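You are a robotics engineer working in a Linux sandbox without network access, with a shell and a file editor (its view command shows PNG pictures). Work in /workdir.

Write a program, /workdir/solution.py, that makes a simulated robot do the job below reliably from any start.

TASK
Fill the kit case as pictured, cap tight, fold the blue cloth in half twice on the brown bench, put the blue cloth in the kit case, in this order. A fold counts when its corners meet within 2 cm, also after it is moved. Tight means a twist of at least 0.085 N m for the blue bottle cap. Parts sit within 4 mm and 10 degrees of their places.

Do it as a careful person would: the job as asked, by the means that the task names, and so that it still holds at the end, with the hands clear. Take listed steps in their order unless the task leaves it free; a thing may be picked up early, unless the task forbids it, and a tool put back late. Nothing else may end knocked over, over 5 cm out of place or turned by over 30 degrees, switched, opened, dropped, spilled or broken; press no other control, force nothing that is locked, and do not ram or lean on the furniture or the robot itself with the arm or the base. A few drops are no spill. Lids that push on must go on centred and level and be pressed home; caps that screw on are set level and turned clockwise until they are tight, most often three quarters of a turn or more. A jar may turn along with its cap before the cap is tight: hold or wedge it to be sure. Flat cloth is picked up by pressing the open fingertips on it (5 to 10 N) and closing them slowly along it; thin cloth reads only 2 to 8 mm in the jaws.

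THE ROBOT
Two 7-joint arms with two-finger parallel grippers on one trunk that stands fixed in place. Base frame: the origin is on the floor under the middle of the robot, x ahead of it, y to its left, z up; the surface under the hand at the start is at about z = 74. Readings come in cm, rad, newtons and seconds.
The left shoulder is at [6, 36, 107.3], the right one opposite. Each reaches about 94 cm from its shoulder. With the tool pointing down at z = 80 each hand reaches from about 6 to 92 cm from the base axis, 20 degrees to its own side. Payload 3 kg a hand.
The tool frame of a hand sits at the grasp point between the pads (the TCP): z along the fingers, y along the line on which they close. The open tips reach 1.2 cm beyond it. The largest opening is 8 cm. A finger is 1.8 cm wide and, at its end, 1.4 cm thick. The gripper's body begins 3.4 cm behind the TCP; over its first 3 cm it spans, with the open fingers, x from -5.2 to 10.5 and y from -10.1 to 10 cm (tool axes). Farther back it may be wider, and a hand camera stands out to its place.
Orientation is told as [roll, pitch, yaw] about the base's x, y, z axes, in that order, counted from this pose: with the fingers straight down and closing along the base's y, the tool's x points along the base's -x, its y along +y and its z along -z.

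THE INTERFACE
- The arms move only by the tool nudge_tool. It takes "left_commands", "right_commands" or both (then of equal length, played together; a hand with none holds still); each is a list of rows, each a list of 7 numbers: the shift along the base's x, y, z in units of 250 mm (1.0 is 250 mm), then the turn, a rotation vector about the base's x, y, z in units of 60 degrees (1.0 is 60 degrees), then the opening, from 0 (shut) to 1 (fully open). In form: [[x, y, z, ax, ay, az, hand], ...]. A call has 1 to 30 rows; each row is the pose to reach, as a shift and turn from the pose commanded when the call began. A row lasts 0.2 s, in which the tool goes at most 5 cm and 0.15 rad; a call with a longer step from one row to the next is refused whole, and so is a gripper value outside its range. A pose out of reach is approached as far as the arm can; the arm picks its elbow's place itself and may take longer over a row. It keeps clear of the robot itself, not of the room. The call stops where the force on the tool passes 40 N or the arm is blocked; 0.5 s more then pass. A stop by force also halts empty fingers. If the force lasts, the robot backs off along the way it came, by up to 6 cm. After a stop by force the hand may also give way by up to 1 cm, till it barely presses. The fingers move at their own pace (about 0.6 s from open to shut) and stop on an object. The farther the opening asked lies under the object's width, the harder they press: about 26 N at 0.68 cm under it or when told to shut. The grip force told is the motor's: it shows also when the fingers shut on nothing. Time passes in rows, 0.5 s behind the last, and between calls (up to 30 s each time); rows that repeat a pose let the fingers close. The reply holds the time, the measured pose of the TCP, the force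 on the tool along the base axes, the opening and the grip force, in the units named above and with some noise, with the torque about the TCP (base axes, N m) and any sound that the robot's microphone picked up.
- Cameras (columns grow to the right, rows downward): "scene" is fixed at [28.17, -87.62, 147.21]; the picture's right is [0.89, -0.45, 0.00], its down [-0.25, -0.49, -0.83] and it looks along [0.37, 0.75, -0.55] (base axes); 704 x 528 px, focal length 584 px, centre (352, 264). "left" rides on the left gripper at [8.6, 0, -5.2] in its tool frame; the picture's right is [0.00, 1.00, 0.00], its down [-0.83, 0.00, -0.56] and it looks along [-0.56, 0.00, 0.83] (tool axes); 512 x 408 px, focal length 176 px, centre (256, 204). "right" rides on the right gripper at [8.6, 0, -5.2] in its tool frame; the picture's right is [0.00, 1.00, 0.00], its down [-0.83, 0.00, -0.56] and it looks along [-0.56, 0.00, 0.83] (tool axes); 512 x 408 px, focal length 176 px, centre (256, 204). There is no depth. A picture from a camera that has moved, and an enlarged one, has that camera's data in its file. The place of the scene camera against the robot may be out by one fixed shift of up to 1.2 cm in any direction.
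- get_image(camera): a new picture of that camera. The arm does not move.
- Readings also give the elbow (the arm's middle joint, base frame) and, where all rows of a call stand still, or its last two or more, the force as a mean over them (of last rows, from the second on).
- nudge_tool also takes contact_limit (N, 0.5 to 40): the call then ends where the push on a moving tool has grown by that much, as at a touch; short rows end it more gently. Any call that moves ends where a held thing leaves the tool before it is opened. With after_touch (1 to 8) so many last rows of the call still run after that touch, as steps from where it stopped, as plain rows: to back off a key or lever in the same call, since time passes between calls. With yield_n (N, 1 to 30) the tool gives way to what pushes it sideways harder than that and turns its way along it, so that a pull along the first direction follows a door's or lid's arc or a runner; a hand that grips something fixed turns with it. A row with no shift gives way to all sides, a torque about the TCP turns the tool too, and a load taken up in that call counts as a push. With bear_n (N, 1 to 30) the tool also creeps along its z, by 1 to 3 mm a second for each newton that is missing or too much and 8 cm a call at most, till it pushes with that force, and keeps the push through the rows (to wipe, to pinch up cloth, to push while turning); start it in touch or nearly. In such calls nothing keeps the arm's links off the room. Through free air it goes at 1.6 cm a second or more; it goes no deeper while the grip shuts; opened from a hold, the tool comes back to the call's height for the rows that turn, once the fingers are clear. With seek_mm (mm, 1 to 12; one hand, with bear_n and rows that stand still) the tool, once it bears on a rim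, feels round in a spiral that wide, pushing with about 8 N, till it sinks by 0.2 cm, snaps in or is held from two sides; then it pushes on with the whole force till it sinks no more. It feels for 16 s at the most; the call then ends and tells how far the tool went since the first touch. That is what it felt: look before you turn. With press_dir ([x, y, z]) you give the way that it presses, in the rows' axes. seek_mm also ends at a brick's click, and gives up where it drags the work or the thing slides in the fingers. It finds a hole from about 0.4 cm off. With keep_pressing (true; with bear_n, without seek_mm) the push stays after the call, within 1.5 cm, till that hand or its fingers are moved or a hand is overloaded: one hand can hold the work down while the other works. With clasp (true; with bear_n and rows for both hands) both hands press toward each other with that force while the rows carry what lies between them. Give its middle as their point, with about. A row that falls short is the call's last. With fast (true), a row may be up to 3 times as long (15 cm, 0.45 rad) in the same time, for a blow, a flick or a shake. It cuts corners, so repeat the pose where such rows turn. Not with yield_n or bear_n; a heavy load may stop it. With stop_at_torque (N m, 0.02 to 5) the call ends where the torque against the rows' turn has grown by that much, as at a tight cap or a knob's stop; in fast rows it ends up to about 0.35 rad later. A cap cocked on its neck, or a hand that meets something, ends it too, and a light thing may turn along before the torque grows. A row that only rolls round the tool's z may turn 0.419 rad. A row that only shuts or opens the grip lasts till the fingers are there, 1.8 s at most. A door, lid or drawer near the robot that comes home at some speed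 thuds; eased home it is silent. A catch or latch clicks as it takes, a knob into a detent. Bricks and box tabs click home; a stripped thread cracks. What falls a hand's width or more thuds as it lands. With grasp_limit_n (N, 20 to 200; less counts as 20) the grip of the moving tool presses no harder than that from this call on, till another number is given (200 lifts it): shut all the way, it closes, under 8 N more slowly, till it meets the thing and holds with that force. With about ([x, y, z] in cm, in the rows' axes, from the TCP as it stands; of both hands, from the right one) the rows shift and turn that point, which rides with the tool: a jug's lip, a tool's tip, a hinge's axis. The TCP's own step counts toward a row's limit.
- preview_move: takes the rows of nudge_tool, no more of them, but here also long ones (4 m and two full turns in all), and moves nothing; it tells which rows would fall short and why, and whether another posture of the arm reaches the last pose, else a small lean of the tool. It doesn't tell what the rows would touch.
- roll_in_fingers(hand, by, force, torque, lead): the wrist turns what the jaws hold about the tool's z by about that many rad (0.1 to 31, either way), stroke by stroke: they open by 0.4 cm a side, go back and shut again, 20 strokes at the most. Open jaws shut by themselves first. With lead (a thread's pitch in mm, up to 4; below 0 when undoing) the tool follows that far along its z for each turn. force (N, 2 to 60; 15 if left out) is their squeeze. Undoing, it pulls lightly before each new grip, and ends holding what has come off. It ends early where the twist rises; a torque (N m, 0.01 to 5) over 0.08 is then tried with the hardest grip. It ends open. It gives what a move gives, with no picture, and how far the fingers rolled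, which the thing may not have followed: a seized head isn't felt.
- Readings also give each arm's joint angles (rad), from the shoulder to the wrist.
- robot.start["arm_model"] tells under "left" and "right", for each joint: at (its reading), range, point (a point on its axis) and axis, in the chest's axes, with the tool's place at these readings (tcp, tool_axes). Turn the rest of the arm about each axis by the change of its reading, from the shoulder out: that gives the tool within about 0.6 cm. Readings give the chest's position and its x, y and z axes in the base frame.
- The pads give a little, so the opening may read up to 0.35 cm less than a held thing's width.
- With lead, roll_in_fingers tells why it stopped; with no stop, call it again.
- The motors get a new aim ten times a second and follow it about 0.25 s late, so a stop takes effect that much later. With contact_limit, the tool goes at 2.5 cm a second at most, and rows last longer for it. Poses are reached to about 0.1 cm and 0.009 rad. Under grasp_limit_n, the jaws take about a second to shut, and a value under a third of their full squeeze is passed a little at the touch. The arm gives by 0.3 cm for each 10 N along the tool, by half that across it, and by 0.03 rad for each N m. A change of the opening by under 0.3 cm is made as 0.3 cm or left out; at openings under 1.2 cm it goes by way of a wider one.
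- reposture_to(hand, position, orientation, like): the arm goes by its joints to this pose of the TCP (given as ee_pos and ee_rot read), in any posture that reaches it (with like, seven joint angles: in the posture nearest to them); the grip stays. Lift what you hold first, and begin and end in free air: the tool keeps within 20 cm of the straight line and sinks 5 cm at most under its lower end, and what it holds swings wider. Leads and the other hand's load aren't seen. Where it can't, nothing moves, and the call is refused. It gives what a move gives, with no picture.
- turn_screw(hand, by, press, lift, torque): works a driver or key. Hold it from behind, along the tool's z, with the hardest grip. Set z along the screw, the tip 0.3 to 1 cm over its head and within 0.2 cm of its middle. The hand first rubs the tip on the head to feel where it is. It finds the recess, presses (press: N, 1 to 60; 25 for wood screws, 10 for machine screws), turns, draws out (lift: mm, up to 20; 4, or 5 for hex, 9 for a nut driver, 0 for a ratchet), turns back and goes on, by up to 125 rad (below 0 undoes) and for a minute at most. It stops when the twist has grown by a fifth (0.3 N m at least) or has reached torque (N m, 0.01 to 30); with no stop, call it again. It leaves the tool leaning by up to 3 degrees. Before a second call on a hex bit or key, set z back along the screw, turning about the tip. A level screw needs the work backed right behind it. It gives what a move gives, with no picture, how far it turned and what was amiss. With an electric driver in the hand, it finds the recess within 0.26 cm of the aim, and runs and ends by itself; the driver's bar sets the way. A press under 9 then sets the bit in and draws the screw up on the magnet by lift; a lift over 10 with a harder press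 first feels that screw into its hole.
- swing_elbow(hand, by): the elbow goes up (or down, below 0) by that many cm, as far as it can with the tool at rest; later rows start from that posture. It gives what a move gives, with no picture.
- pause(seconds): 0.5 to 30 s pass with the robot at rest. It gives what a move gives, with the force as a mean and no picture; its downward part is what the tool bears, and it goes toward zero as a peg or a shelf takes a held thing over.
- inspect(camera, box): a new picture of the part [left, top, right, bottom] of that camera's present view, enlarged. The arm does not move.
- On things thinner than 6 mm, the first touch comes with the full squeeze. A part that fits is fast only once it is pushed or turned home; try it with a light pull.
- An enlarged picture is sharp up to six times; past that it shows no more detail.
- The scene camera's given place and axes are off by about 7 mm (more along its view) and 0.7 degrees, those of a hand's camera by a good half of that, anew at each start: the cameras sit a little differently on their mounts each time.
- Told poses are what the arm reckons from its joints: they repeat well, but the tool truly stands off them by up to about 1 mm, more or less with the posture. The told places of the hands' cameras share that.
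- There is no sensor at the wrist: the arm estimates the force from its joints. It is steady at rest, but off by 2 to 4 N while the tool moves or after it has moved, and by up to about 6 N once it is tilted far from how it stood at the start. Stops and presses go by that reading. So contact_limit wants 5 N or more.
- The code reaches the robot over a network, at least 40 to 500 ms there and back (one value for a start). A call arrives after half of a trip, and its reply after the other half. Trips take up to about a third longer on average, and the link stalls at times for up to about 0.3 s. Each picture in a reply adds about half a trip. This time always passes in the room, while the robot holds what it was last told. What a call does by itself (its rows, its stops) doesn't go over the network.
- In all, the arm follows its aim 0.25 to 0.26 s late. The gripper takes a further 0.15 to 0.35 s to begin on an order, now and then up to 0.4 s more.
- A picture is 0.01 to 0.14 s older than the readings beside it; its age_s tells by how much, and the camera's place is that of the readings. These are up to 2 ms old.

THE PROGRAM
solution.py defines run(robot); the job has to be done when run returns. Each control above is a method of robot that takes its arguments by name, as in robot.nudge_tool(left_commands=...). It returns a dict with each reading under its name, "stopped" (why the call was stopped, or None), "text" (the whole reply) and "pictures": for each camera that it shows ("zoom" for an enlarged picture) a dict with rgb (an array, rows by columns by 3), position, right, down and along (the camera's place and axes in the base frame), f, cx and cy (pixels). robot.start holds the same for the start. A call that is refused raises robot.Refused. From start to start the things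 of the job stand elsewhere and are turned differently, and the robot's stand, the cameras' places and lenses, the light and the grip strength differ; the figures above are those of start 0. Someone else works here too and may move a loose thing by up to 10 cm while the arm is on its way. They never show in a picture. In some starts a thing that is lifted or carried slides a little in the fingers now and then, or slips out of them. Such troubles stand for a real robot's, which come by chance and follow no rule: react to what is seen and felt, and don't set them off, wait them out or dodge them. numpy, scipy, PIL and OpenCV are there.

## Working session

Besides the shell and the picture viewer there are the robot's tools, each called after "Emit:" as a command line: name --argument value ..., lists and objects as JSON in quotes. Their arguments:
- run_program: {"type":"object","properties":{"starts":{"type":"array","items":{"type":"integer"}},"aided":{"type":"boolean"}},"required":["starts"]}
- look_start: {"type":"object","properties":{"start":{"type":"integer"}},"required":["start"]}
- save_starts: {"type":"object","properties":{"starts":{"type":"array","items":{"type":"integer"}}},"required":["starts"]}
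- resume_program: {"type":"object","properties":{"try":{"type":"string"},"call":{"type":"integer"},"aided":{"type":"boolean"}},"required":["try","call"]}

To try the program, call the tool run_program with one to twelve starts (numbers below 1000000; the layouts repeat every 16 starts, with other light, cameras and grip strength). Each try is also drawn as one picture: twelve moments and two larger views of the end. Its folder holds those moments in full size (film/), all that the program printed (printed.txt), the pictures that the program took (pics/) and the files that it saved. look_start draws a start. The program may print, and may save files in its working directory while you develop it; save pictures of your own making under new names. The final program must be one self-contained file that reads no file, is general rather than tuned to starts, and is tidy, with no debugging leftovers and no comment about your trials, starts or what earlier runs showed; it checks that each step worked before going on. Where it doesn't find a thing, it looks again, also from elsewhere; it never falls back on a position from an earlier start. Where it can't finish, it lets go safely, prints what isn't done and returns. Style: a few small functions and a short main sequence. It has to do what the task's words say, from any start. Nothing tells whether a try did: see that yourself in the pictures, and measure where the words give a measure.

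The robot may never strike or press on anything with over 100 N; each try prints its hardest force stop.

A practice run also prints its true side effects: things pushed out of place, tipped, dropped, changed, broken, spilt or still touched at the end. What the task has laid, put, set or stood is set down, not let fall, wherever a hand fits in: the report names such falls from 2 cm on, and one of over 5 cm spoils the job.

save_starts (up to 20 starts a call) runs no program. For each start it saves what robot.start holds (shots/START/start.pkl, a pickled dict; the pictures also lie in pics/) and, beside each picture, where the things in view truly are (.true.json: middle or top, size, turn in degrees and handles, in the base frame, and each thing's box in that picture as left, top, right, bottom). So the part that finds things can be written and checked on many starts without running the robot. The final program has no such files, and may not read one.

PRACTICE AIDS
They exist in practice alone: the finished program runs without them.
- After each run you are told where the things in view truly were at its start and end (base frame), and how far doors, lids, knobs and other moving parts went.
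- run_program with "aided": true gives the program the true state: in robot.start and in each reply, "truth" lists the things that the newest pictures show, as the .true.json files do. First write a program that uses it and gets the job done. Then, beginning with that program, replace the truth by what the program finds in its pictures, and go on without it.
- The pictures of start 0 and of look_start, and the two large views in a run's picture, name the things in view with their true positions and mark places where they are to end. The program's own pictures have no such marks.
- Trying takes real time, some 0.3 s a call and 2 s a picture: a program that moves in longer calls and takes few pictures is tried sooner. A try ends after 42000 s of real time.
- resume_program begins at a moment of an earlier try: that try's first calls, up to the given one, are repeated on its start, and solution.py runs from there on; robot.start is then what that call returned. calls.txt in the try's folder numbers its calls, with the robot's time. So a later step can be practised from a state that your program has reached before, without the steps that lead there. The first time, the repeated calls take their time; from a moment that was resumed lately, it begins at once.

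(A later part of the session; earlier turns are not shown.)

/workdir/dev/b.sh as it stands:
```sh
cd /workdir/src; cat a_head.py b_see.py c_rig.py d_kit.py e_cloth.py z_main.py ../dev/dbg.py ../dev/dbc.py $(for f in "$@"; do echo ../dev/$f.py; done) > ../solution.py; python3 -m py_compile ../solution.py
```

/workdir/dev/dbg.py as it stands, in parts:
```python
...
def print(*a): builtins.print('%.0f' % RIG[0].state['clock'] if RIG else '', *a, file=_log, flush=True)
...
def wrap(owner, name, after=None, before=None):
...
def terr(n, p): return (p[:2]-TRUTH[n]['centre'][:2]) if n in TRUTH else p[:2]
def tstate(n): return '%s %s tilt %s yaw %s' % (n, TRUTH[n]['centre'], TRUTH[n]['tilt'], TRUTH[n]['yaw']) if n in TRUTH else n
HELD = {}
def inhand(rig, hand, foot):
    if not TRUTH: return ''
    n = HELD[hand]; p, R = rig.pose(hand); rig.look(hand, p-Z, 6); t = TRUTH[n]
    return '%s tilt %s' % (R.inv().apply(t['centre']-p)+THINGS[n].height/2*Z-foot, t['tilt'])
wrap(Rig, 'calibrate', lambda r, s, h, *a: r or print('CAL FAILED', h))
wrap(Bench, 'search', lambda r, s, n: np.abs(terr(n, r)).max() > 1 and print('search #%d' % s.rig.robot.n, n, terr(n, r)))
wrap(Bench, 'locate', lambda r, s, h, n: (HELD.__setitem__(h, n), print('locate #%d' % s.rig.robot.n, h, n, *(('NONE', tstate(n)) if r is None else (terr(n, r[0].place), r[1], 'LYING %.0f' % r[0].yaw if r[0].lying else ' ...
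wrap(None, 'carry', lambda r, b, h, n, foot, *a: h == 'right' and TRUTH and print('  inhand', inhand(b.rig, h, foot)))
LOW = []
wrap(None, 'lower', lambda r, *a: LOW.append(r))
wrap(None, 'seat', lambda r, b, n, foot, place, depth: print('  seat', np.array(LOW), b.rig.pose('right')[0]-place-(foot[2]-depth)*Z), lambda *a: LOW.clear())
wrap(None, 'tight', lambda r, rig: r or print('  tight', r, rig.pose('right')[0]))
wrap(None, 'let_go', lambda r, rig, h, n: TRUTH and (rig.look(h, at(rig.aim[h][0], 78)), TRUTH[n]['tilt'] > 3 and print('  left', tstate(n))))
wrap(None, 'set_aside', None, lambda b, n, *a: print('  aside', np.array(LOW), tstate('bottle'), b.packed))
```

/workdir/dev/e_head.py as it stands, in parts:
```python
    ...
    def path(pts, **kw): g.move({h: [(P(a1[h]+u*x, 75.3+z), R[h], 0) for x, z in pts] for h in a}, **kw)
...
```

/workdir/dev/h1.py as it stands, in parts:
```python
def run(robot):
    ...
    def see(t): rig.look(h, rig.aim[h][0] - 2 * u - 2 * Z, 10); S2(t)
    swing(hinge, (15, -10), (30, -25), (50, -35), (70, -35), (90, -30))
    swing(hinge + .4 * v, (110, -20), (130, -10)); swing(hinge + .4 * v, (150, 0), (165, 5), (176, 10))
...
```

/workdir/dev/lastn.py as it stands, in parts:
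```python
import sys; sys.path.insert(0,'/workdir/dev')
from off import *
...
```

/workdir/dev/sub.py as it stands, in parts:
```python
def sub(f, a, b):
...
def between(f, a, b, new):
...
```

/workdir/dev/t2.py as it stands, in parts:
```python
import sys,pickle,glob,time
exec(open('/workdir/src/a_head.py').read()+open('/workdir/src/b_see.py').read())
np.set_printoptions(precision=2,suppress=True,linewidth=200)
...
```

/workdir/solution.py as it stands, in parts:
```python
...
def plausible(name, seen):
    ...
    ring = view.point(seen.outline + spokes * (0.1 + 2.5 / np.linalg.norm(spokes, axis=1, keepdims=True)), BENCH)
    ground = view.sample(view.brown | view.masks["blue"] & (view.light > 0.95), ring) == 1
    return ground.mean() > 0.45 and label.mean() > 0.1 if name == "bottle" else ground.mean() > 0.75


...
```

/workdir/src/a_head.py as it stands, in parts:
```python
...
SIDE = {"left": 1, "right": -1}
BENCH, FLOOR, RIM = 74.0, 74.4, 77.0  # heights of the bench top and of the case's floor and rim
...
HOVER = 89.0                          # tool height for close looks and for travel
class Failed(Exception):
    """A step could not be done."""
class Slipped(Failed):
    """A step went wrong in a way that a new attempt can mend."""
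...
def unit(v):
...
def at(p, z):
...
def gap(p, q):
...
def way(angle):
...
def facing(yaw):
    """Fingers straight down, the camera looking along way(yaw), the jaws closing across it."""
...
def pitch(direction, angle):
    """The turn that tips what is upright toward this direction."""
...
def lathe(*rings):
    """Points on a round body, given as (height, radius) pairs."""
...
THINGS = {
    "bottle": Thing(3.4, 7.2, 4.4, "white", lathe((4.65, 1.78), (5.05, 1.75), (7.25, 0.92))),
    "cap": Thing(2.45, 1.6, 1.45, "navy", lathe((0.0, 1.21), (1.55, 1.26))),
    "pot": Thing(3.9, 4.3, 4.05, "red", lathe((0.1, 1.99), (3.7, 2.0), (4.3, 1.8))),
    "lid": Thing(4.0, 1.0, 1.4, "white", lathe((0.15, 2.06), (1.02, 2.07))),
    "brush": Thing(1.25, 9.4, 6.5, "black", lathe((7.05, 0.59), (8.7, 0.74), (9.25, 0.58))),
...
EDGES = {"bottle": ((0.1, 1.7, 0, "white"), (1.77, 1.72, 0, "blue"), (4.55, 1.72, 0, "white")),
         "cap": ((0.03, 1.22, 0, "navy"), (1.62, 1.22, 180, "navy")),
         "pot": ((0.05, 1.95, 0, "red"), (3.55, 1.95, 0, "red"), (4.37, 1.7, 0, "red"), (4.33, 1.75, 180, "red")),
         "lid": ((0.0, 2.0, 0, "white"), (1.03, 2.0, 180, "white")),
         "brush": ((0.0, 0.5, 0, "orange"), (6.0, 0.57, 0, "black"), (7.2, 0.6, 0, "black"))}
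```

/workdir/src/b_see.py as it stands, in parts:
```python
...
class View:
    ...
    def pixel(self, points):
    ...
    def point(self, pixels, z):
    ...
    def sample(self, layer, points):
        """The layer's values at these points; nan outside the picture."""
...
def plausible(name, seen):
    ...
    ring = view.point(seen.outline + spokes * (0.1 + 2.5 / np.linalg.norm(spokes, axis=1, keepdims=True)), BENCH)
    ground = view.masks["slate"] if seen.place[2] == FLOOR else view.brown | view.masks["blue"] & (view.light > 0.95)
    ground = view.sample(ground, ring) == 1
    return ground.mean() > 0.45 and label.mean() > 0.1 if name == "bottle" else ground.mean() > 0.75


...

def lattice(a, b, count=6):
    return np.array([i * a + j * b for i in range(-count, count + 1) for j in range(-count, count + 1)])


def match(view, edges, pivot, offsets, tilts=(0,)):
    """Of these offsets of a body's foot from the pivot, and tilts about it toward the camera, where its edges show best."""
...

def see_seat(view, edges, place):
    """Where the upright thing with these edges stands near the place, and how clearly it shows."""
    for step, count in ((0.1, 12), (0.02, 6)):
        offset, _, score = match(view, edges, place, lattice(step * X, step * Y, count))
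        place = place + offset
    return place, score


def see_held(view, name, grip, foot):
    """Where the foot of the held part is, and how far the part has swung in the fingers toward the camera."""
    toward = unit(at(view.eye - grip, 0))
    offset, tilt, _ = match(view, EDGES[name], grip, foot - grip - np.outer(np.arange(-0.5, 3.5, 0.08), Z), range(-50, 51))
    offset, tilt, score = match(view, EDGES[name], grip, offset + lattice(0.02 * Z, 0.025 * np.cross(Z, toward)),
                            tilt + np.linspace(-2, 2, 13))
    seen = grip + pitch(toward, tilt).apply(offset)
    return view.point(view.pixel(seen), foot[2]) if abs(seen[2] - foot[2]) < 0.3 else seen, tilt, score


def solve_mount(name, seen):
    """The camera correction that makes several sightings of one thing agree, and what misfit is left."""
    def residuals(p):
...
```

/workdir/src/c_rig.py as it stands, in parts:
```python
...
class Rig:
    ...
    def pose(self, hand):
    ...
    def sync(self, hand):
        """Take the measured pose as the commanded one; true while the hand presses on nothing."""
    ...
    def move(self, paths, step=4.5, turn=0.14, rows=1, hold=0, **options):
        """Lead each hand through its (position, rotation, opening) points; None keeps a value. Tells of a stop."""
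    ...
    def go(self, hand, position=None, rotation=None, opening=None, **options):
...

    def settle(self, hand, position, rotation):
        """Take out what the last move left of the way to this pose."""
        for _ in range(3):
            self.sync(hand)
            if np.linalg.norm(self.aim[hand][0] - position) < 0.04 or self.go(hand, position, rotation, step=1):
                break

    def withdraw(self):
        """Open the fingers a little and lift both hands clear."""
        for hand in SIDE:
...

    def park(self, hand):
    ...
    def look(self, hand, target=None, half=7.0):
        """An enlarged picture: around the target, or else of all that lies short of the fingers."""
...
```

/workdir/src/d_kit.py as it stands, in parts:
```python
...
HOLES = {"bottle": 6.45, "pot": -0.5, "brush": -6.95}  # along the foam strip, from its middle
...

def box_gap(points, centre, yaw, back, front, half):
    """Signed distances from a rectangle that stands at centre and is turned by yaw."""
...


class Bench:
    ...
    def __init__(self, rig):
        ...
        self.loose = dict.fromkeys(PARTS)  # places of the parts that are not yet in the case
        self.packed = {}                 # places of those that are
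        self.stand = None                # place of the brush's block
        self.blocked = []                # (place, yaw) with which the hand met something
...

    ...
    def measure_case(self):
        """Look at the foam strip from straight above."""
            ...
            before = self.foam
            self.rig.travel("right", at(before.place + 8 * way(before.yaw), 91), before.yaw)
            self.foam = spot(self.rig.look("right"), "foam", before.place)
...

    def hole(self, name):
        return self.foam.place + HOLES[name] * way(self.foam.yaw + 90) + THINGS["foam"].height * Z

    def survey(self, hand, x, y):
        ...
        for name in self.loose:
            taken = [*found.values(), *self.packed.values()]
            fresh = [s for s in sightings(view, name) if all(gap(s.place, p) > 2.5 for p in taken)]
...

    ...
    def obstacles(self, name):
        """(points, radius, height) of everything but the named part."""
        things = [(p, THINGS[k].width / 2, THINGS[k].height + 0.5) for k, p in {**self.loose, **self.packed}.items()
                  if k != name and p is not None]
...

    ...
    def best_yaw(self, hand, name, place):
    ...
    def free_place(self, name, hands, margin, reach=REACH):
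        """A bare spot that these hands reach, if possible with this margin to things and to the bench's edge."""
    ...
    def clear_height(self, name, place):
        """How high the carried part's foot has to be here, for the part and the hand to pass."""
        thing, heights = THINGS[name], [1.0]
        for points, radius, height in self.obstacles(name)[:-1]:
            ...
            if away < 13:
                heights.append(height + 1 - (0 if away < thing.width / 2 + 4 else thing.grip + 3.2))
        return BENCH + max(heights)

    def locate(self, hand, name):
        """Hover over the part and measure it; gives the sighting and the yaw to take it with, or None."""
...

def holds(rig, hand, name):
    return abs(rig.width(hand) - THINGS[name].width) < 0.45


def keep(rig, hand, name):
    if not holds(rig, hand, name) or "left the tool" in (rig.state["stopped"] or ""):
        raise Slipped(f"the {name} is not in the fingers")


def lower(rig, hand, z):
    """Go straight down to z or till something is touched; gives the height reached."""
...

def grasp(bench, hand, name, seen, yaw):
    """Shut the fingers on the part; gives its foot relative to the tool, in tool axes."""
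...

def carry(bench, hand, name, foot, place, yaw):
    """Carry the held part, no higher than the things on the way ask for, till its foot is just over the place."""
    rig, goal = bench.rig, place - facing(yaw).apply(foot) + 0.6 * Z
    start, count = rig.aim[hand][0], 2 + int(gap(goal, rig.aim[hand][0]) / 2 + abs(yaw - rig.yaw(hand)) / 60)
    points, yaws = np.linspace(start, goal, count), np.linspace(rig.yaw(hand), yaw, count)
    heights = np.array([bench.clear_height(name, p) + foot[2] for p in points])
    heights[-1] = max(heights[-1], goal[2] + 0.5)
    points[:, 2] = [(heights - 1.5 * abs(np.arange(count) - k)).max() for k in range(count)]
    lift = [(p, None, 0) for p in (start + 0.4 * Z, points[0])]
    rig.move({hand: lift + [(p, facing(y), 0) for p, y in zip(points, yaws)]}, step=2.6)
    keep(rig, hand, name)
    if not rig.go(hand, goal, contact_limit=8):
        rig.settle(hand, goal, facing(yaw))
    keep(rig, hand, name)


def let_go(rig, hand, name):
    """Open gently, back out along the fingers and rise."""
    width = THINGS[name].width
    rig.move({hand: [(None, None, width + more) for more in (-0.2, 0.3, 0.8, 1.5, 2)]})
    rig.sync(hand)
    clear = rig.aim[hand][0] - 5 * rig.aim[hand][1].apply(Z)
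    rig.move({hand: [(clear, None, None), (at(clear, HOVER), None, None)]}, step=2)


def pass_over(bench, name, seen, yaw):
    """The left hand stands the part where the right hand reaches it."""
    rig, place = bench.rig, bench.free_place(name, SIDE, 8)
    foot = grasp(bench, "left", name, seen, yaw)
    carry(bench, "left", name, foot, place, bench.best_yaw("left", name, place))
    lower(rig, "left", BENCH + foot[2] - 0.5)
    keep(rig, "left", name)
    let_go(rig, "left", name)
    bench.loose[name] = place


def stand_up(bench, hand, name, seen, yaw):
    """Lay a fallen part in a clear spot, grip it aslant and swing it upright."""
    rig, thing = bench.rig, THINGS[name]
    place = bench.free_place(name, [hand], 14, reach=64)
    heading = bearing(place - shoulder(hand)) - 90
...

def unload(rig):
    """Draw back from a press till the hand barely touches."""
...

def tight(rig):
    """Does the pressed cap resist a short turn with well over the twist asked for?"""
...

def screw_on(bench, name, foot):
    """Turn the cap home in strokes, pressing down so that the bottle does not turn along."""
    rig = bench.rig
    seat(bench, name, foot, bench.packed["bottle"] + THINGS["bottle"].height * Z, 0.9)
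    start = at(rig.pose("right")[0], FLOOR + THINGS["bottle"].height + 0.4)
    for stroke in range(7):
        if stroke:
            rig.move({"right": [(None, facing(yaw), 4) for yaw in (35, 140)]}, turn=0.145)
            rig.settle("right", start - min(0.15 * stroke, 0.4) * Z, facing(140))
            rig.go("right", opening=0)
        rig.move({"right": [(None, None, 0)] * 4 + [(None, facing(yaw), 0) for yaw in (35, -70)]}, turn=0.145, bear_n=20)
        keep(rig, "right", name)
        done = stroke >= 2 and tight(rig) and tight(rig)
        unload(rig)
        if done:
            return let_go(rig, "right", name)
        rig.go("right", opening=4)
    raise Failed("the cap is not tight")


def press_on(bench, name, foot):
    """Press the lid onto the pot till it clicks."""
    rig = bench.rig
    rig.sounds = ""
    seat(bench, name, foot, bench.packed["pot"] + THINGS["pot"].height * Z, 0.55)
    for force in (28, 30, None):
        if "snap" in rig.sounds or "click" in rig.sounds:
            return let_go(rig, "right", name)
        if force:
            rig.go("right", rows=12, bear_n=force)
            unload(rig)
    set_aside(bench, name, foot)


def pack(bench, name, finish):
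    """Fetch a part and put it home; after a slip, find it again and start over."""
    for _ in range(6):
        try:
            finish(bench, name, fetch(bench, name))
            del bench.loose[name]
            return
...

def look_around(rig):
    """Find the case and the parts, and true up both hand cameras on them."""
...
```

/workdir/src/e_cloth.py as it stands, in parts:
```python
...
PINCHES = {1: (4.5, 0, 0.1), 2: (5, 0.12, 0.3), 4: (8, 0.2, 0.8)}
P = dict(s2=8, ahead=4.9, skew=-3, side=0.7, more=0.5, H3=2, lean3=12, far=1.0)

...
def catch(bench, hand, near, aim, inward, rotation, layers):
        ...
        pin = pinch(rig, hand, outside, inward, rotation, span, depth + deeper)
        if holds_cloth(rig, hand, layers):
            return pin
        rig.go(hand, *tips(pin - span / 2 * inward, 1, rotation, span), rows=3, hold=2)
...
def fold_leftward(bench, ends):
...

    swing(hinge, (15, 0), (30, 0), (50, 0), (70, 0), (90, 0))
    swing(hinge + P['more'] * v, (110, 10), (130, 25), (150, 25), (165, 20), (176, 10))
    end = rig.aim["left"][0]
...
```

```bash
cd /workdir/dev; cat > /tmp/e1.py <<'EOF'
import sys; sys.path.insert(0,'/workdir/dev')
from sub import *
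sub('src/b_see.py', '''    ground = view.masks["slate"] if seen.place[2] == FLOOR else view.brown | view.masks["blue"] & (view.light > 0.95)
    ground = view.sample(ground, ring) == 1
''', '''    ground = view.sample(view.brown | view.masks["blue"] & (view.light > 0.95), ring) == 1
''')
between('src/b_see.py','def see_seat(','def solve_mount','''def see_seat(view, edges, place):
    """Where the upright thing with these edges stands near the place, and how clearly it shows."""
    for step in (0.08, 0.015):
        offset, _, score = match(view, edges, place, lattice(step * X, step * Y))
        place = place + offset
    return place, score


def see_held(view, name, grip, foot):
    """Where the foot of the held part is, and how far the part has swung in the fingers toward the camera."""
    toward, edges = unit(at(view.eye - grip, 0)), EDGES[name]
    offset, tilt, _ = match(view, edges, grip, foot - grip - np.outer(np.arange(-0.5, 3.5, 0.08), Z), range(-50, 51))
    offset, tilt, score = match(view, edges, grip, offset + lattice(0.02 * Z, 0.025 * np.cross(Z, toward)), tilt + np.linspace(-2, 2, 13))
    if score < 0.3:
        return foot, None
    seen = grip + pitch(toward, tilt).apply(offset)
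    return view.point(view.pixel(seen), foot[2]) if abs(seen[2] - foot[2]) < 0.3 else seen, tilt


''')
sub('src/b_see.py','''def lattice(a, b, count=6):
    return np.array([i * a + j * b for i in range(-count, count + 1) for j in range(-count, count + 1)])''','''def lattice(a, b):
    return np.array([i * a + j * b for i in range(-6, 7) for j in range(-6, 7)])''')
between('src/c_rig.py','    def settle(','    def withdraw','''    def settle(self, hand, position, rotation):
        """Take out what the last move left of the way to this pose."""
        for _ in range(4):
            self.sync(hand)
            error = self.aim[hand][0] - position + 4 * (self.aim[hand][1].apply(Z) - rotation.apply(Z))
            if np.linalg.norm(error) < 0.035 or self.go(hand, position, rotation, step=1):
                break

''')
between('src/d_kit.py','HOLES = ','def box_gap','''HOLES = {"bottle": (6.5, 1.83), "pot": (-0.5, 2.0), "brush": (-7.0, 0.59)}  # place along the foam strip, radius
# Of each packed part: its hole, and a height over the case's floor at which a colour then shows.
PACKED = {"bottle": ("bottle", 7.2, "white"), "cap": ("bottle", 7.4, "navy"), "pot": ("pot", 4.3, "red"),
          "lid": ("pot", 4.6, "white"), "brush": ("brush", 4.2, "orange")}
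REACH = 76.0      # from the shoulder, with the fingers down
CLEARANCE = 2.0   # under a carried part
FEELERS = sorted(((0.07 * i, 0.09 * j) for i in range(-6, 7) for j in (0, 1, -1) if not j or abs(i) < 3),
                 key=lambda feeler: np.hypot(feeler[0], 2.5 * feeler[1]))


''')
sub('src/d_kit.py','''        self.packed = {}                 # places of those that are
''','')
sub('src/d_kit.py','''        return self.foam.place + HOLES[name] * way(self.foam.yaw + 90) + THINGS["foam"].height * Z
''','''        """The middle of the part's hole, on the case's floor."""
        return at(self.foam.place + HOLES[name][0] * way(self.foam.yaw + 90), FLOOR)

    def packed(self):
        return {name: self.hole(name) for name in HOLES if name not in self.loose}

    def shows_packed(self, name):
        (hole, height, colour), view = PACKED[name], self.foam.view
        return np.mean(view.sample(view.masks[colour], self.hole(hole) + lathe((height, 0.3))) == 1) > 0.6
''')
sub('src/d_kit.py','*self.packed.values()','*self.packed().values()')
sub('src/d_kit.py','**self.packed}','**self.packed()}')
sub('src/d_kit.py','thing, heights = THINGS[name], [1.0]','thing, heights = THINGS[name], [0]')
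sub('src/d_kit.py','''heights.append(height + 1 - (0 if away < thing.width / 2 + 4 else thing.grip + 3.2))
        return BENCH + max(heights)''','''heights.append(height - (0 if away < thing.width / 2 + 4 else thing.grip + 4))
        return BENCH + CLEARANCE + max(heights)''')
between('src/d_kit.py','def holds(','def lower','''def keep(rig, hand, name):
    if not 0.4 * THINGS[name].width < rig.width(hand) < THINGS[name].width + 0.45 or "left the tool" in (rig.state["stopped"] or ""):
        raise Slipped(f"the {name} is not in the fingers")


''')
between('src/d_kit.py','def carry(','def stand_up','''def carry(bench, hand, name, foot, place, yaw):
    """Carry the held part, no higher than the things on the way ask for, till its foot is over the place."""
    rig, goal = bench.rig, place - facing(yaw).apply(foot) + CLEARANCE * Z
    start, count = rig.aim[hand][0], 2 + int(gap(goal, rig.aim[hand][0]) / 2 + abs(yaw - rig.yaw(hand)) / 60)
    points, yaws = np.linspace(start, goal, count), np.linspace(rig.yaw(hand), yaw, count)
    heights = np.array([bench.clear_height(name, p) + foot[2] for p in points])
    heights[-1] = max(heights[-1], goal[2])
    points[:, 2] = [(heights - 1.5 * abs(np.arange(count) - k)).max() for k in range(count)]
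    lift = [(p, None, 0) for p in (start + 0.4 * Z, points[0])]
    rig.move({hand: lift + [(p, facing(y), 0) for p, y in zip(points, yaws)]}, step=2.6)
    keep(rig, hand, name)
    rig.settle(hand, goal, facing(yaw))
    keep(rig, hand, name)


def check_hold(rig, hand, name, foot):
    """Look at the held part; gives the picture, the way from the tool to the part's foot, and its tilt if it shows."""
    position, rotation = rig.pose(hand)
    view = rig.look(hand, position - 2.5 * Z, 8)
    seen, tilt = see_held(view, name, position, position + rotation.apply(foot))
    return view, seen - position, tilt


def unload(rig, hand):
    """Draw back from a press till the hand barely touches."""
    rig.go(hand, rig.aim[hand][0] + 0.033 * max(rig.state[hand + "_contact_force"][2], 0) * Z)
    rig.sync(hand)


def let_go(rig, hand, name):
    """Open gently, back out along the fingers and rise."""
    width = THINGS[name].width
    rig.move({hand: [(None, None, width + more) for more in (-0.2, 0.3, 0.8, 1.5, 2)]})
    rig.sync(hand)
    clear = rig.aim[hand][0] - 5 * rig.aim[hand][1].apply(Z)
    rig.move({hand: [(clear, None, None), (at(clear, HOVER), None, None)]}, step=2)


def set_down(bench, hand, name, foot):
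    """Stand the held part on a free spot that both hands reach, righting it if it has swung in the fingers."""
    rig, place = bench.rig, bench.free_place(name, SIDE, 8)
    yaw = bench.best_yaw(hand, name, place)
    carry(bench, hand, name, foot, place, yaw)
    _, down, tilt = check_hold(rig, hand, name, foot)
    righting = pitch(way(yaw), np.clip(tilt, -25, 25) if tilt and abs(tilt) > 3.5 and name in HOLES else 0)
    goal = place - righting.apply(down)
    rig.go(hand, goal + 0.8 * Z, righting * facing(yaw), step=1)
    lower(rig, hand, goal[2] - 0.1)
    keep(rig, hand, name)
    let_go(rig, hand, name)
    bench.loose[name] = place


''')
sub('src/d_kit.py','            pass_over(bench, name, seen, yaw)','            set_down(bench, hand, name, grasp(bench, hand, name, seen, yaw))')
between('src/d_kit.py','def unload(rig):','def tight','''def seat(bench, name, foot, base, edges, height, depth):
    """Set the held part into or onto the thing with these edges, feeling around at this height till it sinks by depth."""
    rig, yaw, touches = bench.rig, bench.foam.yaw + 90, []
    carry(bench, "right", name, foot, base + height * Z, yaw)
    view, down, tilt = check_hold(rig, "right", name, foot)
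    base, clearly = see_seat(view, edges, base)
    if tilt is None or abs(tilt) > 5 or clearly < 0.25:
        return False
    middle = base + height * Z - down
    for along, across in FEELERS:
        rig.settle("right", middle + along * way(yaw) + across * way(yaw + 90) + 0.5 * Z, facing(yaw))
        touches.append(lower(rig, "right", middle[2] - depth - 0.5))
        keep(rig, "right", name)
        if touches[-1] < middle[2] - 0.6 * depth:
            return True
        rig.go("right", at(rig.aim["right"][0], middle[2] + 0.6))
    return False


def insert(bench, name, foot):
    """Stand the bottle, the pot or the brush in its hole."""
    depth = BENCH + THINGS["foam"].height - FLOOR
    return seat(bench, name, foot, bench.hole(name), [(depth, HOLES[name][1], 0, None)], depth, depth)


def put_on(bench, name, foot, depth):
    """Set the cap on the bottle or the lid on the pot."""
    jar = PACKED[name][0]
    edges = [edge for edge in EDGES[jar] if edge[0] > 3 and not edge[2]]
    return seat(bench, name, foot, bench.hole(jar), edges, THINGS[jar].height, depth)


''')
between('src/d_kit.py','def screw_on(','def look_around','''def screw_on(bench, name, foot):
    """Turn the cap home in strokes, pressing down so that the bottle does not turn along."""
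    rig = bench.rig
    if not put_on(bench, name, foot, 0.9):
        return False
    start = at(rig.pose("right")[0], FLOOR + THINGS["bottle"].height + 0.4)
    for stroke in range(7):
        if stroke:
            rig.move({"right": [(None, facing(yaw), 4) for yaw in (35, 140)]}, turn=0.145)
            rig.settle("right", start - min(0.15 * stroke, 0.4) * Z, facing(140))
            rig.go("right", opening=0)
        rig.move({"right": [(None, None, 0)] * 4 + [(None, facing(yaw), 0) for yaw in (35, -70)]}, turn=0.145, bear_n=20)
        keep(rig, "right", name)
        done = stroke >= 2 and tight(rig) and tight(rig)
        unload(rig, "right")
        if done:
            return True
        rig.go("right", opening=4)
    raise Failed("the cap is not tight")


def press_on(bench, name, foot):
    """Press the lid onto the pot till it clicks."""
    rig = bench.rig
    rig.sounds = ""
    if not put_on(bench, name, foot, 0.55):
        return False
    for force in (28, 30):
        if "snap" not in rig.sounds and "click" not in rig.sounds:
            rig.go("right", rows=12, bear_n=force)
            unload(rig, "right")
    return "snap" in rig.sounds or "click" in rig.sounds


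def pack(bench, name, put_home):
    """Fetch a part and put it home; after a slip, find it again and start over."""
    for _ in range(8):
        try:
            foot = fetch(bench, name)
            if put_home(bench, name, foot):
                let_go(bench.rig, "right", name)
                bench.loose[name] = None
            else:
                set_down(bench, "right", name, foot)
        except Slipped as trouble:
            print(f"Trying again: {trouble}.")
            bench.rig.withdraw()
            bench.loose[name] = None
        bench.rig.park("left")
        bench.measure_case()
        if bench.shows_packed(name):
            del bench.loose[name]
            return
    raise Failed(f"the {name} is not in its place")


''')
sub('src/d_kit.py','''at(before.place + 8 * way(before.yaw), 91), before.yaw)''','''at(before.place + 8 * way(before.yaw), 91), before.yaw, 8)''')
# cloth
sub('src/e_cloth.py','ahead=4.9, skew=-3, side=0.7, more=0.5','ahead=5.1, skew=-3, side=0.9, more=0.9')
sub('src/e_cloth.py','swing(hinge, (15, 0), (30, 0), (50, 0), (70, 0), (90, 0))','swing(hinge, (15, -10), (30, -25), (50, -35), (70, -35), (90, -30))')
sub('src/e_cloth.py','(110, 10), (130, 25), (150, 25), (165, 20), (176, 10))','(110, -20), (130, -10), (150, 0), (165, 5), (176, 10))')
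sub('src/e_cloth.py','''        if holds_cloth(rig, hand, layers):
            return pin''','''        if holds_cloth(rig, hand, max(layers, 2)):
            return pin''')
# loggers
between('dev/dbg.py','HELD = {}',None,'''HELD = {}
wrap(Rig, 'calibrate', lambda r, s, h, *a: r or print('CAL FAILED', h))
wrap(Bench, 'search', lambda r, s, n: TRUTH and np.abs(terr(n, r)).max() > 1 and print('search #%d' % s.rig.robot.n, n, terr(n, r)))
wrap(Bench, 'locate', lambda r, s, h, n: print('locate #%d' % s.rig.robot.n, h, n, *(('NONE', tstate(n)) if r is None else (terr(n, r[0].place), int(r[1]), 'LYING %.0f' % r[0].yaw if r[0].lying else ''))))
def _hold(r, rig, h, n, foot):
    p, R = rig.pose(h); d = R.inv().apply(r[1]) - foot
    if r[2] is None or abs(r[2]) > 3.5 or abs(d).max() > 0.29: print('  HOLD #%d' % rig.robot.n, n, d, r[2], *(('true', R.inv().apply(TRUTH[n]['centre']-p)+THINGS[n].height/2*Z-foot, TRUTH[n]['tilt']) if TRUTH else ()))
wrap(None, 'check_hold', _hold)
LOW = []; SEEN = []
wrap(None, 'lower', lambda r, *a: LOW.append(r))
wrap(None, 'see_seat', lambda r, v, e, p: SEEN.append('%s %.2f' % ((r[0]-p)[:2], r[1])))
wrap(None, 'seat', lambda r, b, n, *a: print('  seat' if r and len(LOW) < 4 else '  SEAT', n, r, len(LOW), np.array(LOW[-3:]), SEEN[-1]), lambda *a: LOW.clear())
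wrap(None, 'tight', lambda r, rig: r or print('  tight', r, rig.pose('right')[0]))
wrap(Bench, 'shows_packed', lambda r, s, n: r or print('  NOT PACKED', tstate(n)))
def _j(r, s, h):
    j = np.array(s.state[h + '_joint angles'])
    if max(abs(j[2]), abs(j[4])) > 0.7 and not np.allclose(HELD.get(h, 0), j, atol=.25): print('  JOINTS #%d' % s.robot.n, h, j); HELD[h] = j
wrap(Rig, 'park', _j)
''')
EOF
python3 /tmp/e1.py; sh b.sh
```

```text
(no output)
```

Emit:
run_program --starts '[3,6,9,11,13,19,209,215]' --aided true

```text
start 3: the program ran to its end; ended at 261 s after 131 calls; force stops 0; side effects: none; picture: runs/062_start3/film.png
truly, at the start (base frame, cm): silver dip bottle middle [39.7, 26.0, 77.6], turned 147.0 degrees; red polish pot middle [69.7, 16.2, 76.2], turned 85.0 degrees; round brush middle [51.9, 34.2, 79.2], turned 119.0 degrees; blue bottle cap middle [64.9, 40.7, 74.8], turned 70.0 degrees; white pot lid middle [40.7, 39.1, 74.5], turned 68.0 degrees; blue cloth middle [57.2, 5.3, 74.0], its own corners [[40.7, 20.2, 74.1], [42.4, -10.1, 74.1], [72.7, -9.0, 74.1], [71.1, 21.2, 74.1]], 100% lying open; brown bench top [64.0, 3.0, 74.0], turned -90.0 degrees; kit case top [46.0, -27.0, 74.4], turned -90.0 degrees; brush block middle [51.9, 34.2, 75.2], turned -61.0 degrees; kit case middle [49.0, -27.0, 75.5], turned -90.0 degrees
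truly, at the end (base frame, cm): silver dip bottle middle [59.3, -20.6, 78.0], turned 155.0 degrees; red polish pot middle [69.7, 16.2, 76.2], turned 85.0 degrees; round brush middle [51.9, 34.2, 79.2], turned 119.0 degrees; blue bottle cap middle [54.2, -4.0, 74.9], turned 58.0 degrees; white pot lid middle [40.7, 39.1, 74.5], turned 68.0 degrees; blue cloth middle [57.2, 5.3, 74.0], its own corners [[40.7, 20.2, 74.1], [42.4, -10.1, 74.1], [72.7, -9.0, 74.1], [71.1, 21.2, 74.1]], 100% lying open; brown bench top [64.0, 3.0, 74.0], turned -90.0 degrees; kit case top [46.0, -27.0, 74.4], turned -90.0 degrees; kit case middle [49.0, -27.0, 75.5], turned -90.0 degrees; brush block middle [51.9, 34.2, 75.2], turned -61.0 degrees; care kit leaflet middle [83.7, -9.0, 87.3], turned -94.0 degrees

start 6: the program ran to its end; ended at 583 s after 260 calls; force stops 0; side effects: none; picture: runs/062_start6/film.png
truly, at the start (base frame, cm): silver dip bottle middle [42.4, 17.3, 77.6], turned 95.0 degrees; red polish pot middle [47.6, 25.9, 76.1], turned 19.0 degrees; round brush middle [65.8, 28.8, 79.2], turned 113.0 degrees; blue bottle cap middle [33.7, 19.5, 74.8], turned 112.0 degrees; white pot lid middle [74.7, 17.6, 74.5], turned -156.0 degrees; blue cloth middle [42.4, -1.1, 74.0], its own corners [[26.3, 14.2, 74.1], [27.2, -16.0, 74.1], [57.5, -15.8, 74.1], [56.7, 14.5, 74.1]], 100% lying open; brown bench top [59.0, -2.0, 74.0], turned -90.0 degrees; kit case top [41.0, -32.0, 74.4], turned -90.0 degrees; brush block middle [65.8, 28.8, 75.2], turned -67.0 degrees; kit case middle [44.0, -32.0, 75.5], turned -90.0 degrees; care kit leaflet middle [77.3, -9.7, 87.3], turned -85.0 degrees
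truly, at the end (base frame, cm): silver dip bottle middle [54.7, -25.4, 78.0], turned 67.0 degrees; red polish pot middle [54.5, -32.5, 76.5], turned 33.0 degrees; round brush middle [54.6, -39.0, 79.1], turned 105.0 degrees; blue bottle cap middle [54.7, -25.4, 81.0], turned -105.0 degrees; white pot lid middle [54.5, -32.5, 78.5], turned -67.0 degrees; blue cloth middle [42.4, -1.1, 74.0], its own corners [[26.3, 14.2, 74.1], [27.2, -16.0, 74.1], [57.5, -15.8, 74.1], [56.7, 14.5, 74.1]], 100% lying open; brown bench top [59.0, -2.0, 74.0], turned -90.0 degrees; kit case top [41.1, -31.9, 74.4], turned -90.0 degrees; kit case middle [44.1, -32.0, 75.5], turned -90.0 degrees

start 9: the program ran to its end; ended at 707 s after 348 calls; force stops 0; side effects: none; picture: runs/062_start9/film.png
truly, at the start (base frame, cm): silver dip bottle middle [47.3, 23.5, 77.6], turned 160.0 degrees; red polish pot middle [38.3, 24.6, 76.1], turned -163.0 degrees; round brush middle [71.7, 18.7, 79.2], turned 104.0 degrees; blue bottle cap middle [56.7, 24.3, 74.8], turned -17.0 degrees; white pot lid middle [64.1, 21.4, 74.5], turned -71.0 degrees; blue cloth middle [57.1, -3.5, 74.0], its own corners [[39.9, 10.6, 74.1], [43.0, -19.5, 74.1], [73.3, -17.0, 74.1], [70.2, 13.1, 74.1]], 100% lying open; brown bench top [69.0, -2.0, 74.0], turned -90.0 degrees; kit case top [51.0, -32.0, 74.4], turned -90.0 degrees; brush block middle [71.7, 18.7, 75.2], turned -76.0 degrees; kit case middle [54.0, -32.0, 75.5], turned -90.0 degrees; care kit leaflet middle [88.0, 1.1, 87.3], turned -89.0 degrees
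truly, at the end (base frame, cm): silver dip bottle middle [64.5, -25.6, 78.0], turned -173.0 degrees; red polish pot middle [64.7, -32.6, 76.5], turned -156.0 degrees; round brush middle [64.5, -39.0, 79.1], turned 9.0 degrees; blue bottle cap middle [64.5, -25.6, 81.0], turned 107.0 degrees; white pot lid middle [64.7, -32.6, 78.5], turned -65.0 degrees; blue cloth middle [57.1, -3.5, 74.0], its own corners [[39.9, 10.6, 74.1], [43.0, -19.5, 74.1], [73.3, -17.0, 74.1], [70.2, 13.1, 74.1]], 100% lying open; brown bench top [69.0, -2.0, 74.0], turned -90.0 degrees; kit case top [51.2, -32.0, 74.4], turned -90.0 degrees; kit case middle [54.2, -32.0, 75.5], turned -90.0 degrees

start 11: the program ran to its end; ended at 451 s after 257 calls; force stops 0; side effects: none; picture: runs/062_start11/film.png
truly, at the start (base frame, cm): silver dip bottle middle [42.0, 29.3, 77.6], turned -95.0 degrees; red polish pot middle [34.4, 24.6, 76.1], turned -80.0 degrees; round brush middle [64.6, 17.7, 79.2], turned 72.0 degrees; blue bottle cap middle [47.8, 33.0, 74.8], turned 84.0 degrees; white pot lid middle [54.4, 28.5, 74.5], turned -67.0 degrees; blue cloth middle [46.6, -3.7, 74.0], its own corners [[29.9, 10.9, 74.1], [32.0, -19.3, 74.1], [62.3, -17.8, 74.1], [60.2, 12.4, 74.1]], 100% lying open; brown bench top [59.0, -2.0, 74.0], turned -90.0 degrees; kit case top [41.0, -32.0, 74.4], turned -90.0 degrees; care kit leaflet middle [78.2, -11.0, 87.3], turned -97.0 degrees; brush block middle [64.6, 17.7, 75.2], turned -108.0 degrees; kit case middle [44.0, -32.0, 75.5], turned -90.0 degrees
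truly, at the end (base frame, cm): silver dip bottle middle [54.7, -25.4, 78.0], turned -123.0 degrees; red polish pot middle [54.6, -32.6, 76.5], turned -76.0 degrees; round brush middle [54.6, -38.9, 79.1], turned 68.0 degrees; blue bottle cap middle [54.7, -25.4, 81.0], turned -46.0 degrees; white pot lid middle [54.6, -32.6, 78.5], turned -80.0 degrees; blue cloth middle [46.6, -3.7, 74.0], its own corners [[29.9, 10.8, 74.1], [32.0, -19.3, 74.1], [62.3, -17.8, 74.1], [60.2, 12.4, 74.1]], 100% lying open; brown bench top [59.0, -2.0, 74.0], turned -90.0 degrees; kit case top [41.1, -32.0, 74.4], turned -90.0 degrees; kit case middle [44.1, -32.0, 75.5], turned -90.0 degrees; care kit leaflet middle [78.2, -11.0, 87.3], turned -97.0 degrees

start 13: the program ran to its end; ended at 488 s after 268 calls; force stops 0; side effects: none; picture: runs/062_start13/film.png
truly, at the start (base frame, cm): silver dip bottle middle [49.0, 33.3, 77.6], turned 43.0 degrees; red polish pot middle [53.9, 23.8, 76.1], turned -135.0 degrees; round brush middle [63.9, 19.2, 79.2], turned 95.0 degrees; blue bottle cap middle [47.2, 21.2, 74.8], turned 39.0 degrees; white pot lid middle [64.6, 34.8, 74.5], turned 169.0 degrees; blue cloth middle [57.0, -3.2, 74.0], its own corners [[39.2, 10.1, 74.1], [43.6, -19.8, 74.1], [73.7, -16.0, 74.1], [69.4, 13.9, 74.1]], 100% lying open; brown bench top [69.0, -2.0, 74.0], turned -90.0 degrees; kit case top [51.0, -32.0, 74.4], turned -90.0 degrees; kit case middle [54.0, -32.0, 75.5], turned -90.0 degrees; brush block middle [63.9, 19.2, 75.2], turned -85.0 degrees
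truly, at the end (base frame, cm): silver dip bottle middle [64.8, -25.4, 78.0], turned -1.0 degrees; red polish pot middle [64.7, -32.6, 76.5], turned -129.0 degrees; round brush middle [64.6, -39.0, 79.1], turned 105.0 degrees; blue bottle cap middle [64.8, -25.4, 81.0], turned -123.0 degrees; white pot lid middle [64.7, -32.6, 78.5], turned 161.0 degrees; blue cloth middle [57.0, -3.2, 74.0], its own corners [[39.3, 9.9, 74.1], [43.6, -19.8, 74.1], [73.7, -16.0, 74.1], [69.2, 13.9, 74.1]], 100% lying open; brown bench top [69.0, -2.0, 74.0], turned -90.0 degrees; kit case top [51.2, -31.9, 74.4], turned -90.0 degrees; kit case middle [54.2, -31.9, 75.5], turned -90.0 degrees

start 19: the program ran to its end; ended at 608 s after 291 calls; force stops 0; side effects: none; picture: runs/062_start19/film.png
truly, at the start (base frame, cm): silver dip bottle middle [39.7, 26.0, 77.6], turned 147.0 degrees; red polish pot middle [69.7, 16.3, 76.2], turned 85.0 degrees; round brush middle [51.9, 34.3, 79.2], turned 119.0 degrees; blue bottle cap middle [64.9, 40.7, 74.8], turned 70.0 degrees; white pot lid middle [40.7, 39.2, 74.5], turned 68.0 degrees; blue cloth middle [57.2, 5.3, 74.0], its own corners [[40.7, 20.2, 74.1], [42.4, -10.0, 74.1], [72.7, -9.0, 74.1], [71.1, 21.2, 74.1]], 100% lying open; brown bench top [64.0, 3.0, 74.0], turned -90.0 degrees; kit case top [46.0, -27.0, 74.4], turned -90.0 degrees; kit case middle [49.0, -27.0, 75.5], turned -90.0 degrees; brush block middle [51.9, 34.3, 75.2], turned -61.0 degrees; care kit leaflet middle [83.7, -9.0, 87.3], turned -94.0 degrees
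truly, at the end (base frame, cm): silver dip bottle middle [59.7, -20.5, 78.0], turned 116.0 degrees; red polish pot middle [59.6, -27.6, 76.5], turned 97.0 degrees; round brush middle [59.6, -34.1, 79.1], turned 118.0 degrees; blue bottle cap middle [59.7, -20.5, 81.0], turned -158.0 degrees; white pot lid middle [59.6, -27.6, 78.5], turned 59.0 degrees; blue cloth middle [57.2, 5.3, 74.0], its own corners [[40.8, 20.1, 74.1], [42.4, -10.0, 74.1], [72.7, -9.0, 74.1], [71.1, 21.2, 74.1]], 100% lying open; brown bench top [64.0, 3.0, 74.0], turned -90.0 degrees; kit case top [46.2, -27.0, 74.4], turned -90.0 degrees; kit case middle [49.2, -27.0, 75.5], turned -90.0 degrees; brush block middle [51.9, 34.3, 75.2], turned -61.0 degrees; care kit leaflet middle [83.7, -9.0, 87.3], turned -94.0 degrees

start 209: the program ran to its end; ended at 631 s after 330 calls; force stops 0; side effects: none; picture: runs/062_start209/film.png
truly, at the start (base frame, cm): silver dip bottle middle [55.4, 30.1, 77.6], turned 78.0 degrees; red polish pot middle [65.5, 22.0, 76.1], turned 85.0 degrees; round brush middle [71.9, 18.4, 79.2], turned 70.0 degrees; blue bottle cap middle [52.2, 22.5, 74.8], turned 43.0 degrees; white pot lid middle [76.3, 31.2, 74.5], turned -166.0 degrees; blue cloth middle [60.6, -1.2, 74.0], its own corners [[44.3, 13.9, 74.1], [45.5, -16.3, 74.1], [75.9, -15.7, 74.1], [74.7, 14.5, 74.1]], 100% lying open; brown bench top [79.0, -2.0, 74.0], turned -90.0 degrees; kit case top [61.0, -32.0, 74.4], turned -90.0 degrees; kit case middle [64.0, -32.0, 75.5], turned -90.0 degrees; brush block middle [71.9, 18.4, 75.2], turned -110.0 degrees
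truly, at the end (base frame, cm): silver dip bottle middle [74.8, -25.6, 78.0], turned 50.0 degrees; red polish pot middle [74.7, -32.7, 76.5], turned 116.0 degrees; round brush middle [74.5, -39.1, 79.1], turned -15.0 degrees; blue bottle cap middle [74.8, -25.6, 81.0], turned -128.0 degrees; white pot lid middle [74.7, -32.7, 78.5], turned -159.0 degrees; blue cloth middle [60.6, -1.2, 74.0], its own corners [[44.3, 13.9, 74.1], [45.5, -16.3, 74.1], [75.9, -15.7, 74.1], [74.7, 14.5, 74.1]], 100% lying open; brown bench top [79.0, -2.0, 74.0], turned -90.0 degrees; kit case top [61.2, -32.1, 74.4], turned -90.0 degrees; kit case middle [64.2, -32.1, 75.5], turned -90.0 degrees

start 215: the program ran to its end; ended at 188 s after 108 calls; force stops 0; side effects: none; picture: runs/062_start215/film.png
truly, at the start (base frame, cm): silver dip bottle middle [37.9, 48.3, 77.6], turned 138.0 degrees; red polish pot middle [33.7, 35.4, 76.1], turned 39.0 degrees; round brush middle [59.0, 23.6, 79.2], turned 81.0 degrees; blue bottle cap middle [48.4, 21.5, 74.8], turned -63.0 degrees; white pot lid middle [31.5, 24.7, 74.5], turned -101.0 degrees; blue cloth middle [36.0, 3.5, 74.0], its own corners [[19.8, 18.6, 74.1], [20.9, -11.6, 74.1], [51.3, -11.0, 74.1], [50.1, 19.2, 74.1]], 100% lying open; brown bench top [54.0, 3.0, 74.0], turned -90.0 degrees; kit case top [36.0, -27.0, 74.4], turned -90.0 degrees; brush block middle [59.0, 23.6, 75.2], turned -99.0 degrees; kit case middle [39.0, -27.0, 75.5], turned -90.0 degrees; care kit leaflet middle [76.8, -5.4, 87.3], turned -91.0 degrees
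truly, at the end (base frame, cm): silver dip bottle middle [49.5, -20.6, 78.0], turned 116.0 degrees; red polish pot middle [33.7, 35.4, 76.1], turned 39.0 degrees; round brush middle [59.0, 23.6, 79.2], turned 81.0 degrees; blue bottle cap middle [48.6, 14.6, 74.9], turned -51.0 degrees; white pot lid middle [31.5, 24.7, 74.5], turned -101.0 degrees; blue cloth middle [36.0, 3.5, 74.0], its own corners [[19.8, 18.6, 74.1], [20.9, -11.6, 74.1], [51.3, -11.0, 74.1], [50.1, 19.2, 74.1]], 100% lying open; brown bench top [54.0, 3.0, 74.0], turned -90.0 degrees; kit case top [36.0, -27.0, 74.4], turned -90.0 degrees; kit case middle [39.0, -27.0, 75.5], turned -90.0 degrees
```

```bash
cd /workdir; cat > dev/k.sh <<'EOF'
cd /workdir; for d in $(ls -d runs/$1_* | sort -t t -k3 -n); do echo "== ${d##*start} seats $(grep -i '  seat' $d/log.txt | awk '{printf "%s ", $5}') shut $(grep '  shut' $d/log.txt | awk '{printf "%s ", $NF}')"; grep -vE '  shut|  seat|locate.*\] -?[0-9]* $' $d/log.txt | grep -E "${2:-.}" | cut -d' ' -f2- | cut -c1-${3:-140}; done
EOF
sh dev/k.sh 062
```

```text
== 3 seats 1  shut 
STOP #91 stopped in row 23 (right hand): the held thing left the tool; the commanded pose is now the measured one
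Trying again: the cap is not in the fingers.
  NOT PACKED cap [54.2, -4.0, 74.9] tilt 0 yaw 58.0
  JOINTS #103 left [ 0.09 -0.56 -0.75  2.69 -0.47  0.94 -0.29]
locate #109 right cap NONE cap [54.2, -4.0, 74.9] tilt 0 yaw 58.0
Not done: the cap is not in sight
== 6 seats 1 1 1 1 1  shut 
Trying again: the cap is not in the fingers.
  NOT PACKED cap [38.6, 18.3, 74.8] tilt 0 yaw 108.0
  JOINTS #166 left [ 0.3  -0.7  -0.95  2.67 -0.66  1.04 -0.14]
  #188 heard: snap
  NOT PACKED brush [54.6, -39.0, 79.1] tilt 0 yaw 105.0
Not done: the brush is not in sight
== 9 seats 1 2 1 1 1  shut 
STOP #51 stopped in row 17 (right hand): the held thing left the tool; the commanded pose is now the measured one
Trying again: the bottle is not in the fingers.
  NOT PACKED bottle [56.2, 3.8, 77.7] tilt 0 yaw -159.0
locate #65 right bottle NONE bottle [56.2, 3.8, 77.7] tilt 0 yaw -159.0
  JOINTS #66 right [-2.68  0.89  2.06  2.64 -0.83  1.17 -0.01]
  JOINTS #95 right [-1.5  -0.63  0.85  2.68  0.56  0.99 -1.09]
  #230 heard: snap
  JOINTS #236 right [-1.93 -1.14  1.17  2.62  1.02  1.39 -1.44]
  HOLD #248 brush [-4.42  0.12 -2.21] 45.666666666666664 true [0.09 0.02 0.69] 0
locate #257 right brush [-4.48  0.74] -8 LYING -9
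locate #260 left brush [-4.57  0.66] -8 LYING -8
  NOT PACKED brush [64.5, -39.0, 79.1] tilt 0 yaw 9.0
Not done: the brush is not in sight
== 11 seats 1 3 1 1 1  shut 
search #32 brush [1.36 0.17]
  JOINTS #74 left [ 0.55 -1.   -1.14  2.63 -0.93  1.28  0.07]
  #185 heard: snap
  JOINTS #211 left [ 0.72 -1.37 -1.2   2.59 -1.15  1.59  0.22]
  NOT PACKED brush [54.6, -38.9, 79.1] tilt 0 yaw 68.0
Not done: the brush is not in sight
== 13 seats 1 1 1 1 1  shut 
  #195 heard: snap
  NOT PACKED brush [64.6, -39.0, 79.1] tilt 0 yaw 105.0
Not done: the brush is not in sight
== 19 seats 1 1 1 2 3  shut 
  HOLD #73 cap [0.08 0.   0.  ] -5.333333333333334 true [ 0.04  0.06 -0.05] 0
  JOINTS #78 left [ 0.11 -0.57 -0.77  2.68 -0.48  0.96 -0.28]
  #210 heard: snap
  NOT PACKED brush [59.6, -34.1, 79.1] tilt 0 yaw 118.0
Not done: the brush is not in sight
== 209 seats 1 1 1 1 3  shut 
  JOINTS #180 left [ 0.08 -0.56 -0.74  2.68 -0.46  0.94 -0.3 ]
  #201 heard: snap
  HOLD #222 brush [-4.46  0.08 -2.85] 51.0 true [0.11 0.12 0.89] 1
locate #231 right brush [-4.48  0.1 ] 0 LYING -0
locate #234 left brush [-4.6  0.2] -1 LYING -2
  NOT PACKED brush [74.5, -39.1, 79.1] tilt 0 yaw -15.0
  #320 left hand out of reach, approached as far as the arm can: row 8 (row 8: the arm is stretched; short by 1.3 cm and 0.0 rad)
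Not done: the brush is not in sight
== 215 seats 1  shut 
STOP #82 stopped in row 11 (right hand): the held thing left the tool; the commanded pose is now the measured one
Trying again: the cap is not in the fingers.
  NOT PACKED cap [48.6, 14.6, 74.9] tilt 1 yaw -51.0
Not done: the cap is not in sight
```

```bash
cd /workdir; grep -h 'NOT PACKED brush' runs/062_start13/log.txt; grep inspect runs/062_start13/calls.txt | tail -13 | head -3;  grep inspect runs/062_start3/calls.txt | tail -18 | awk '{printf "%s ",$1}'; echo; grep inspect runs/062_start215/calls.txt | tail -11 | awk '{printf "%s ",$1}'; python3 dev/pp.py 400 062_3:105,107,109,101 062_215:90,94,96 062_9:61,63,248 062_209:222 062_13:246
```

```text
447   NOT PACKED brush [64.6, -39.0, 79.1] tilt 0 yaw 105.0
223 411.9 s inspect
237 433.0 s inspect
246 447.3 s inspect
83 95 98 100 102 105 107 109 112 114 116 118 120 122 125 127 129 131 
86 89 91 93 95 97 99 102 104 106 108 
```

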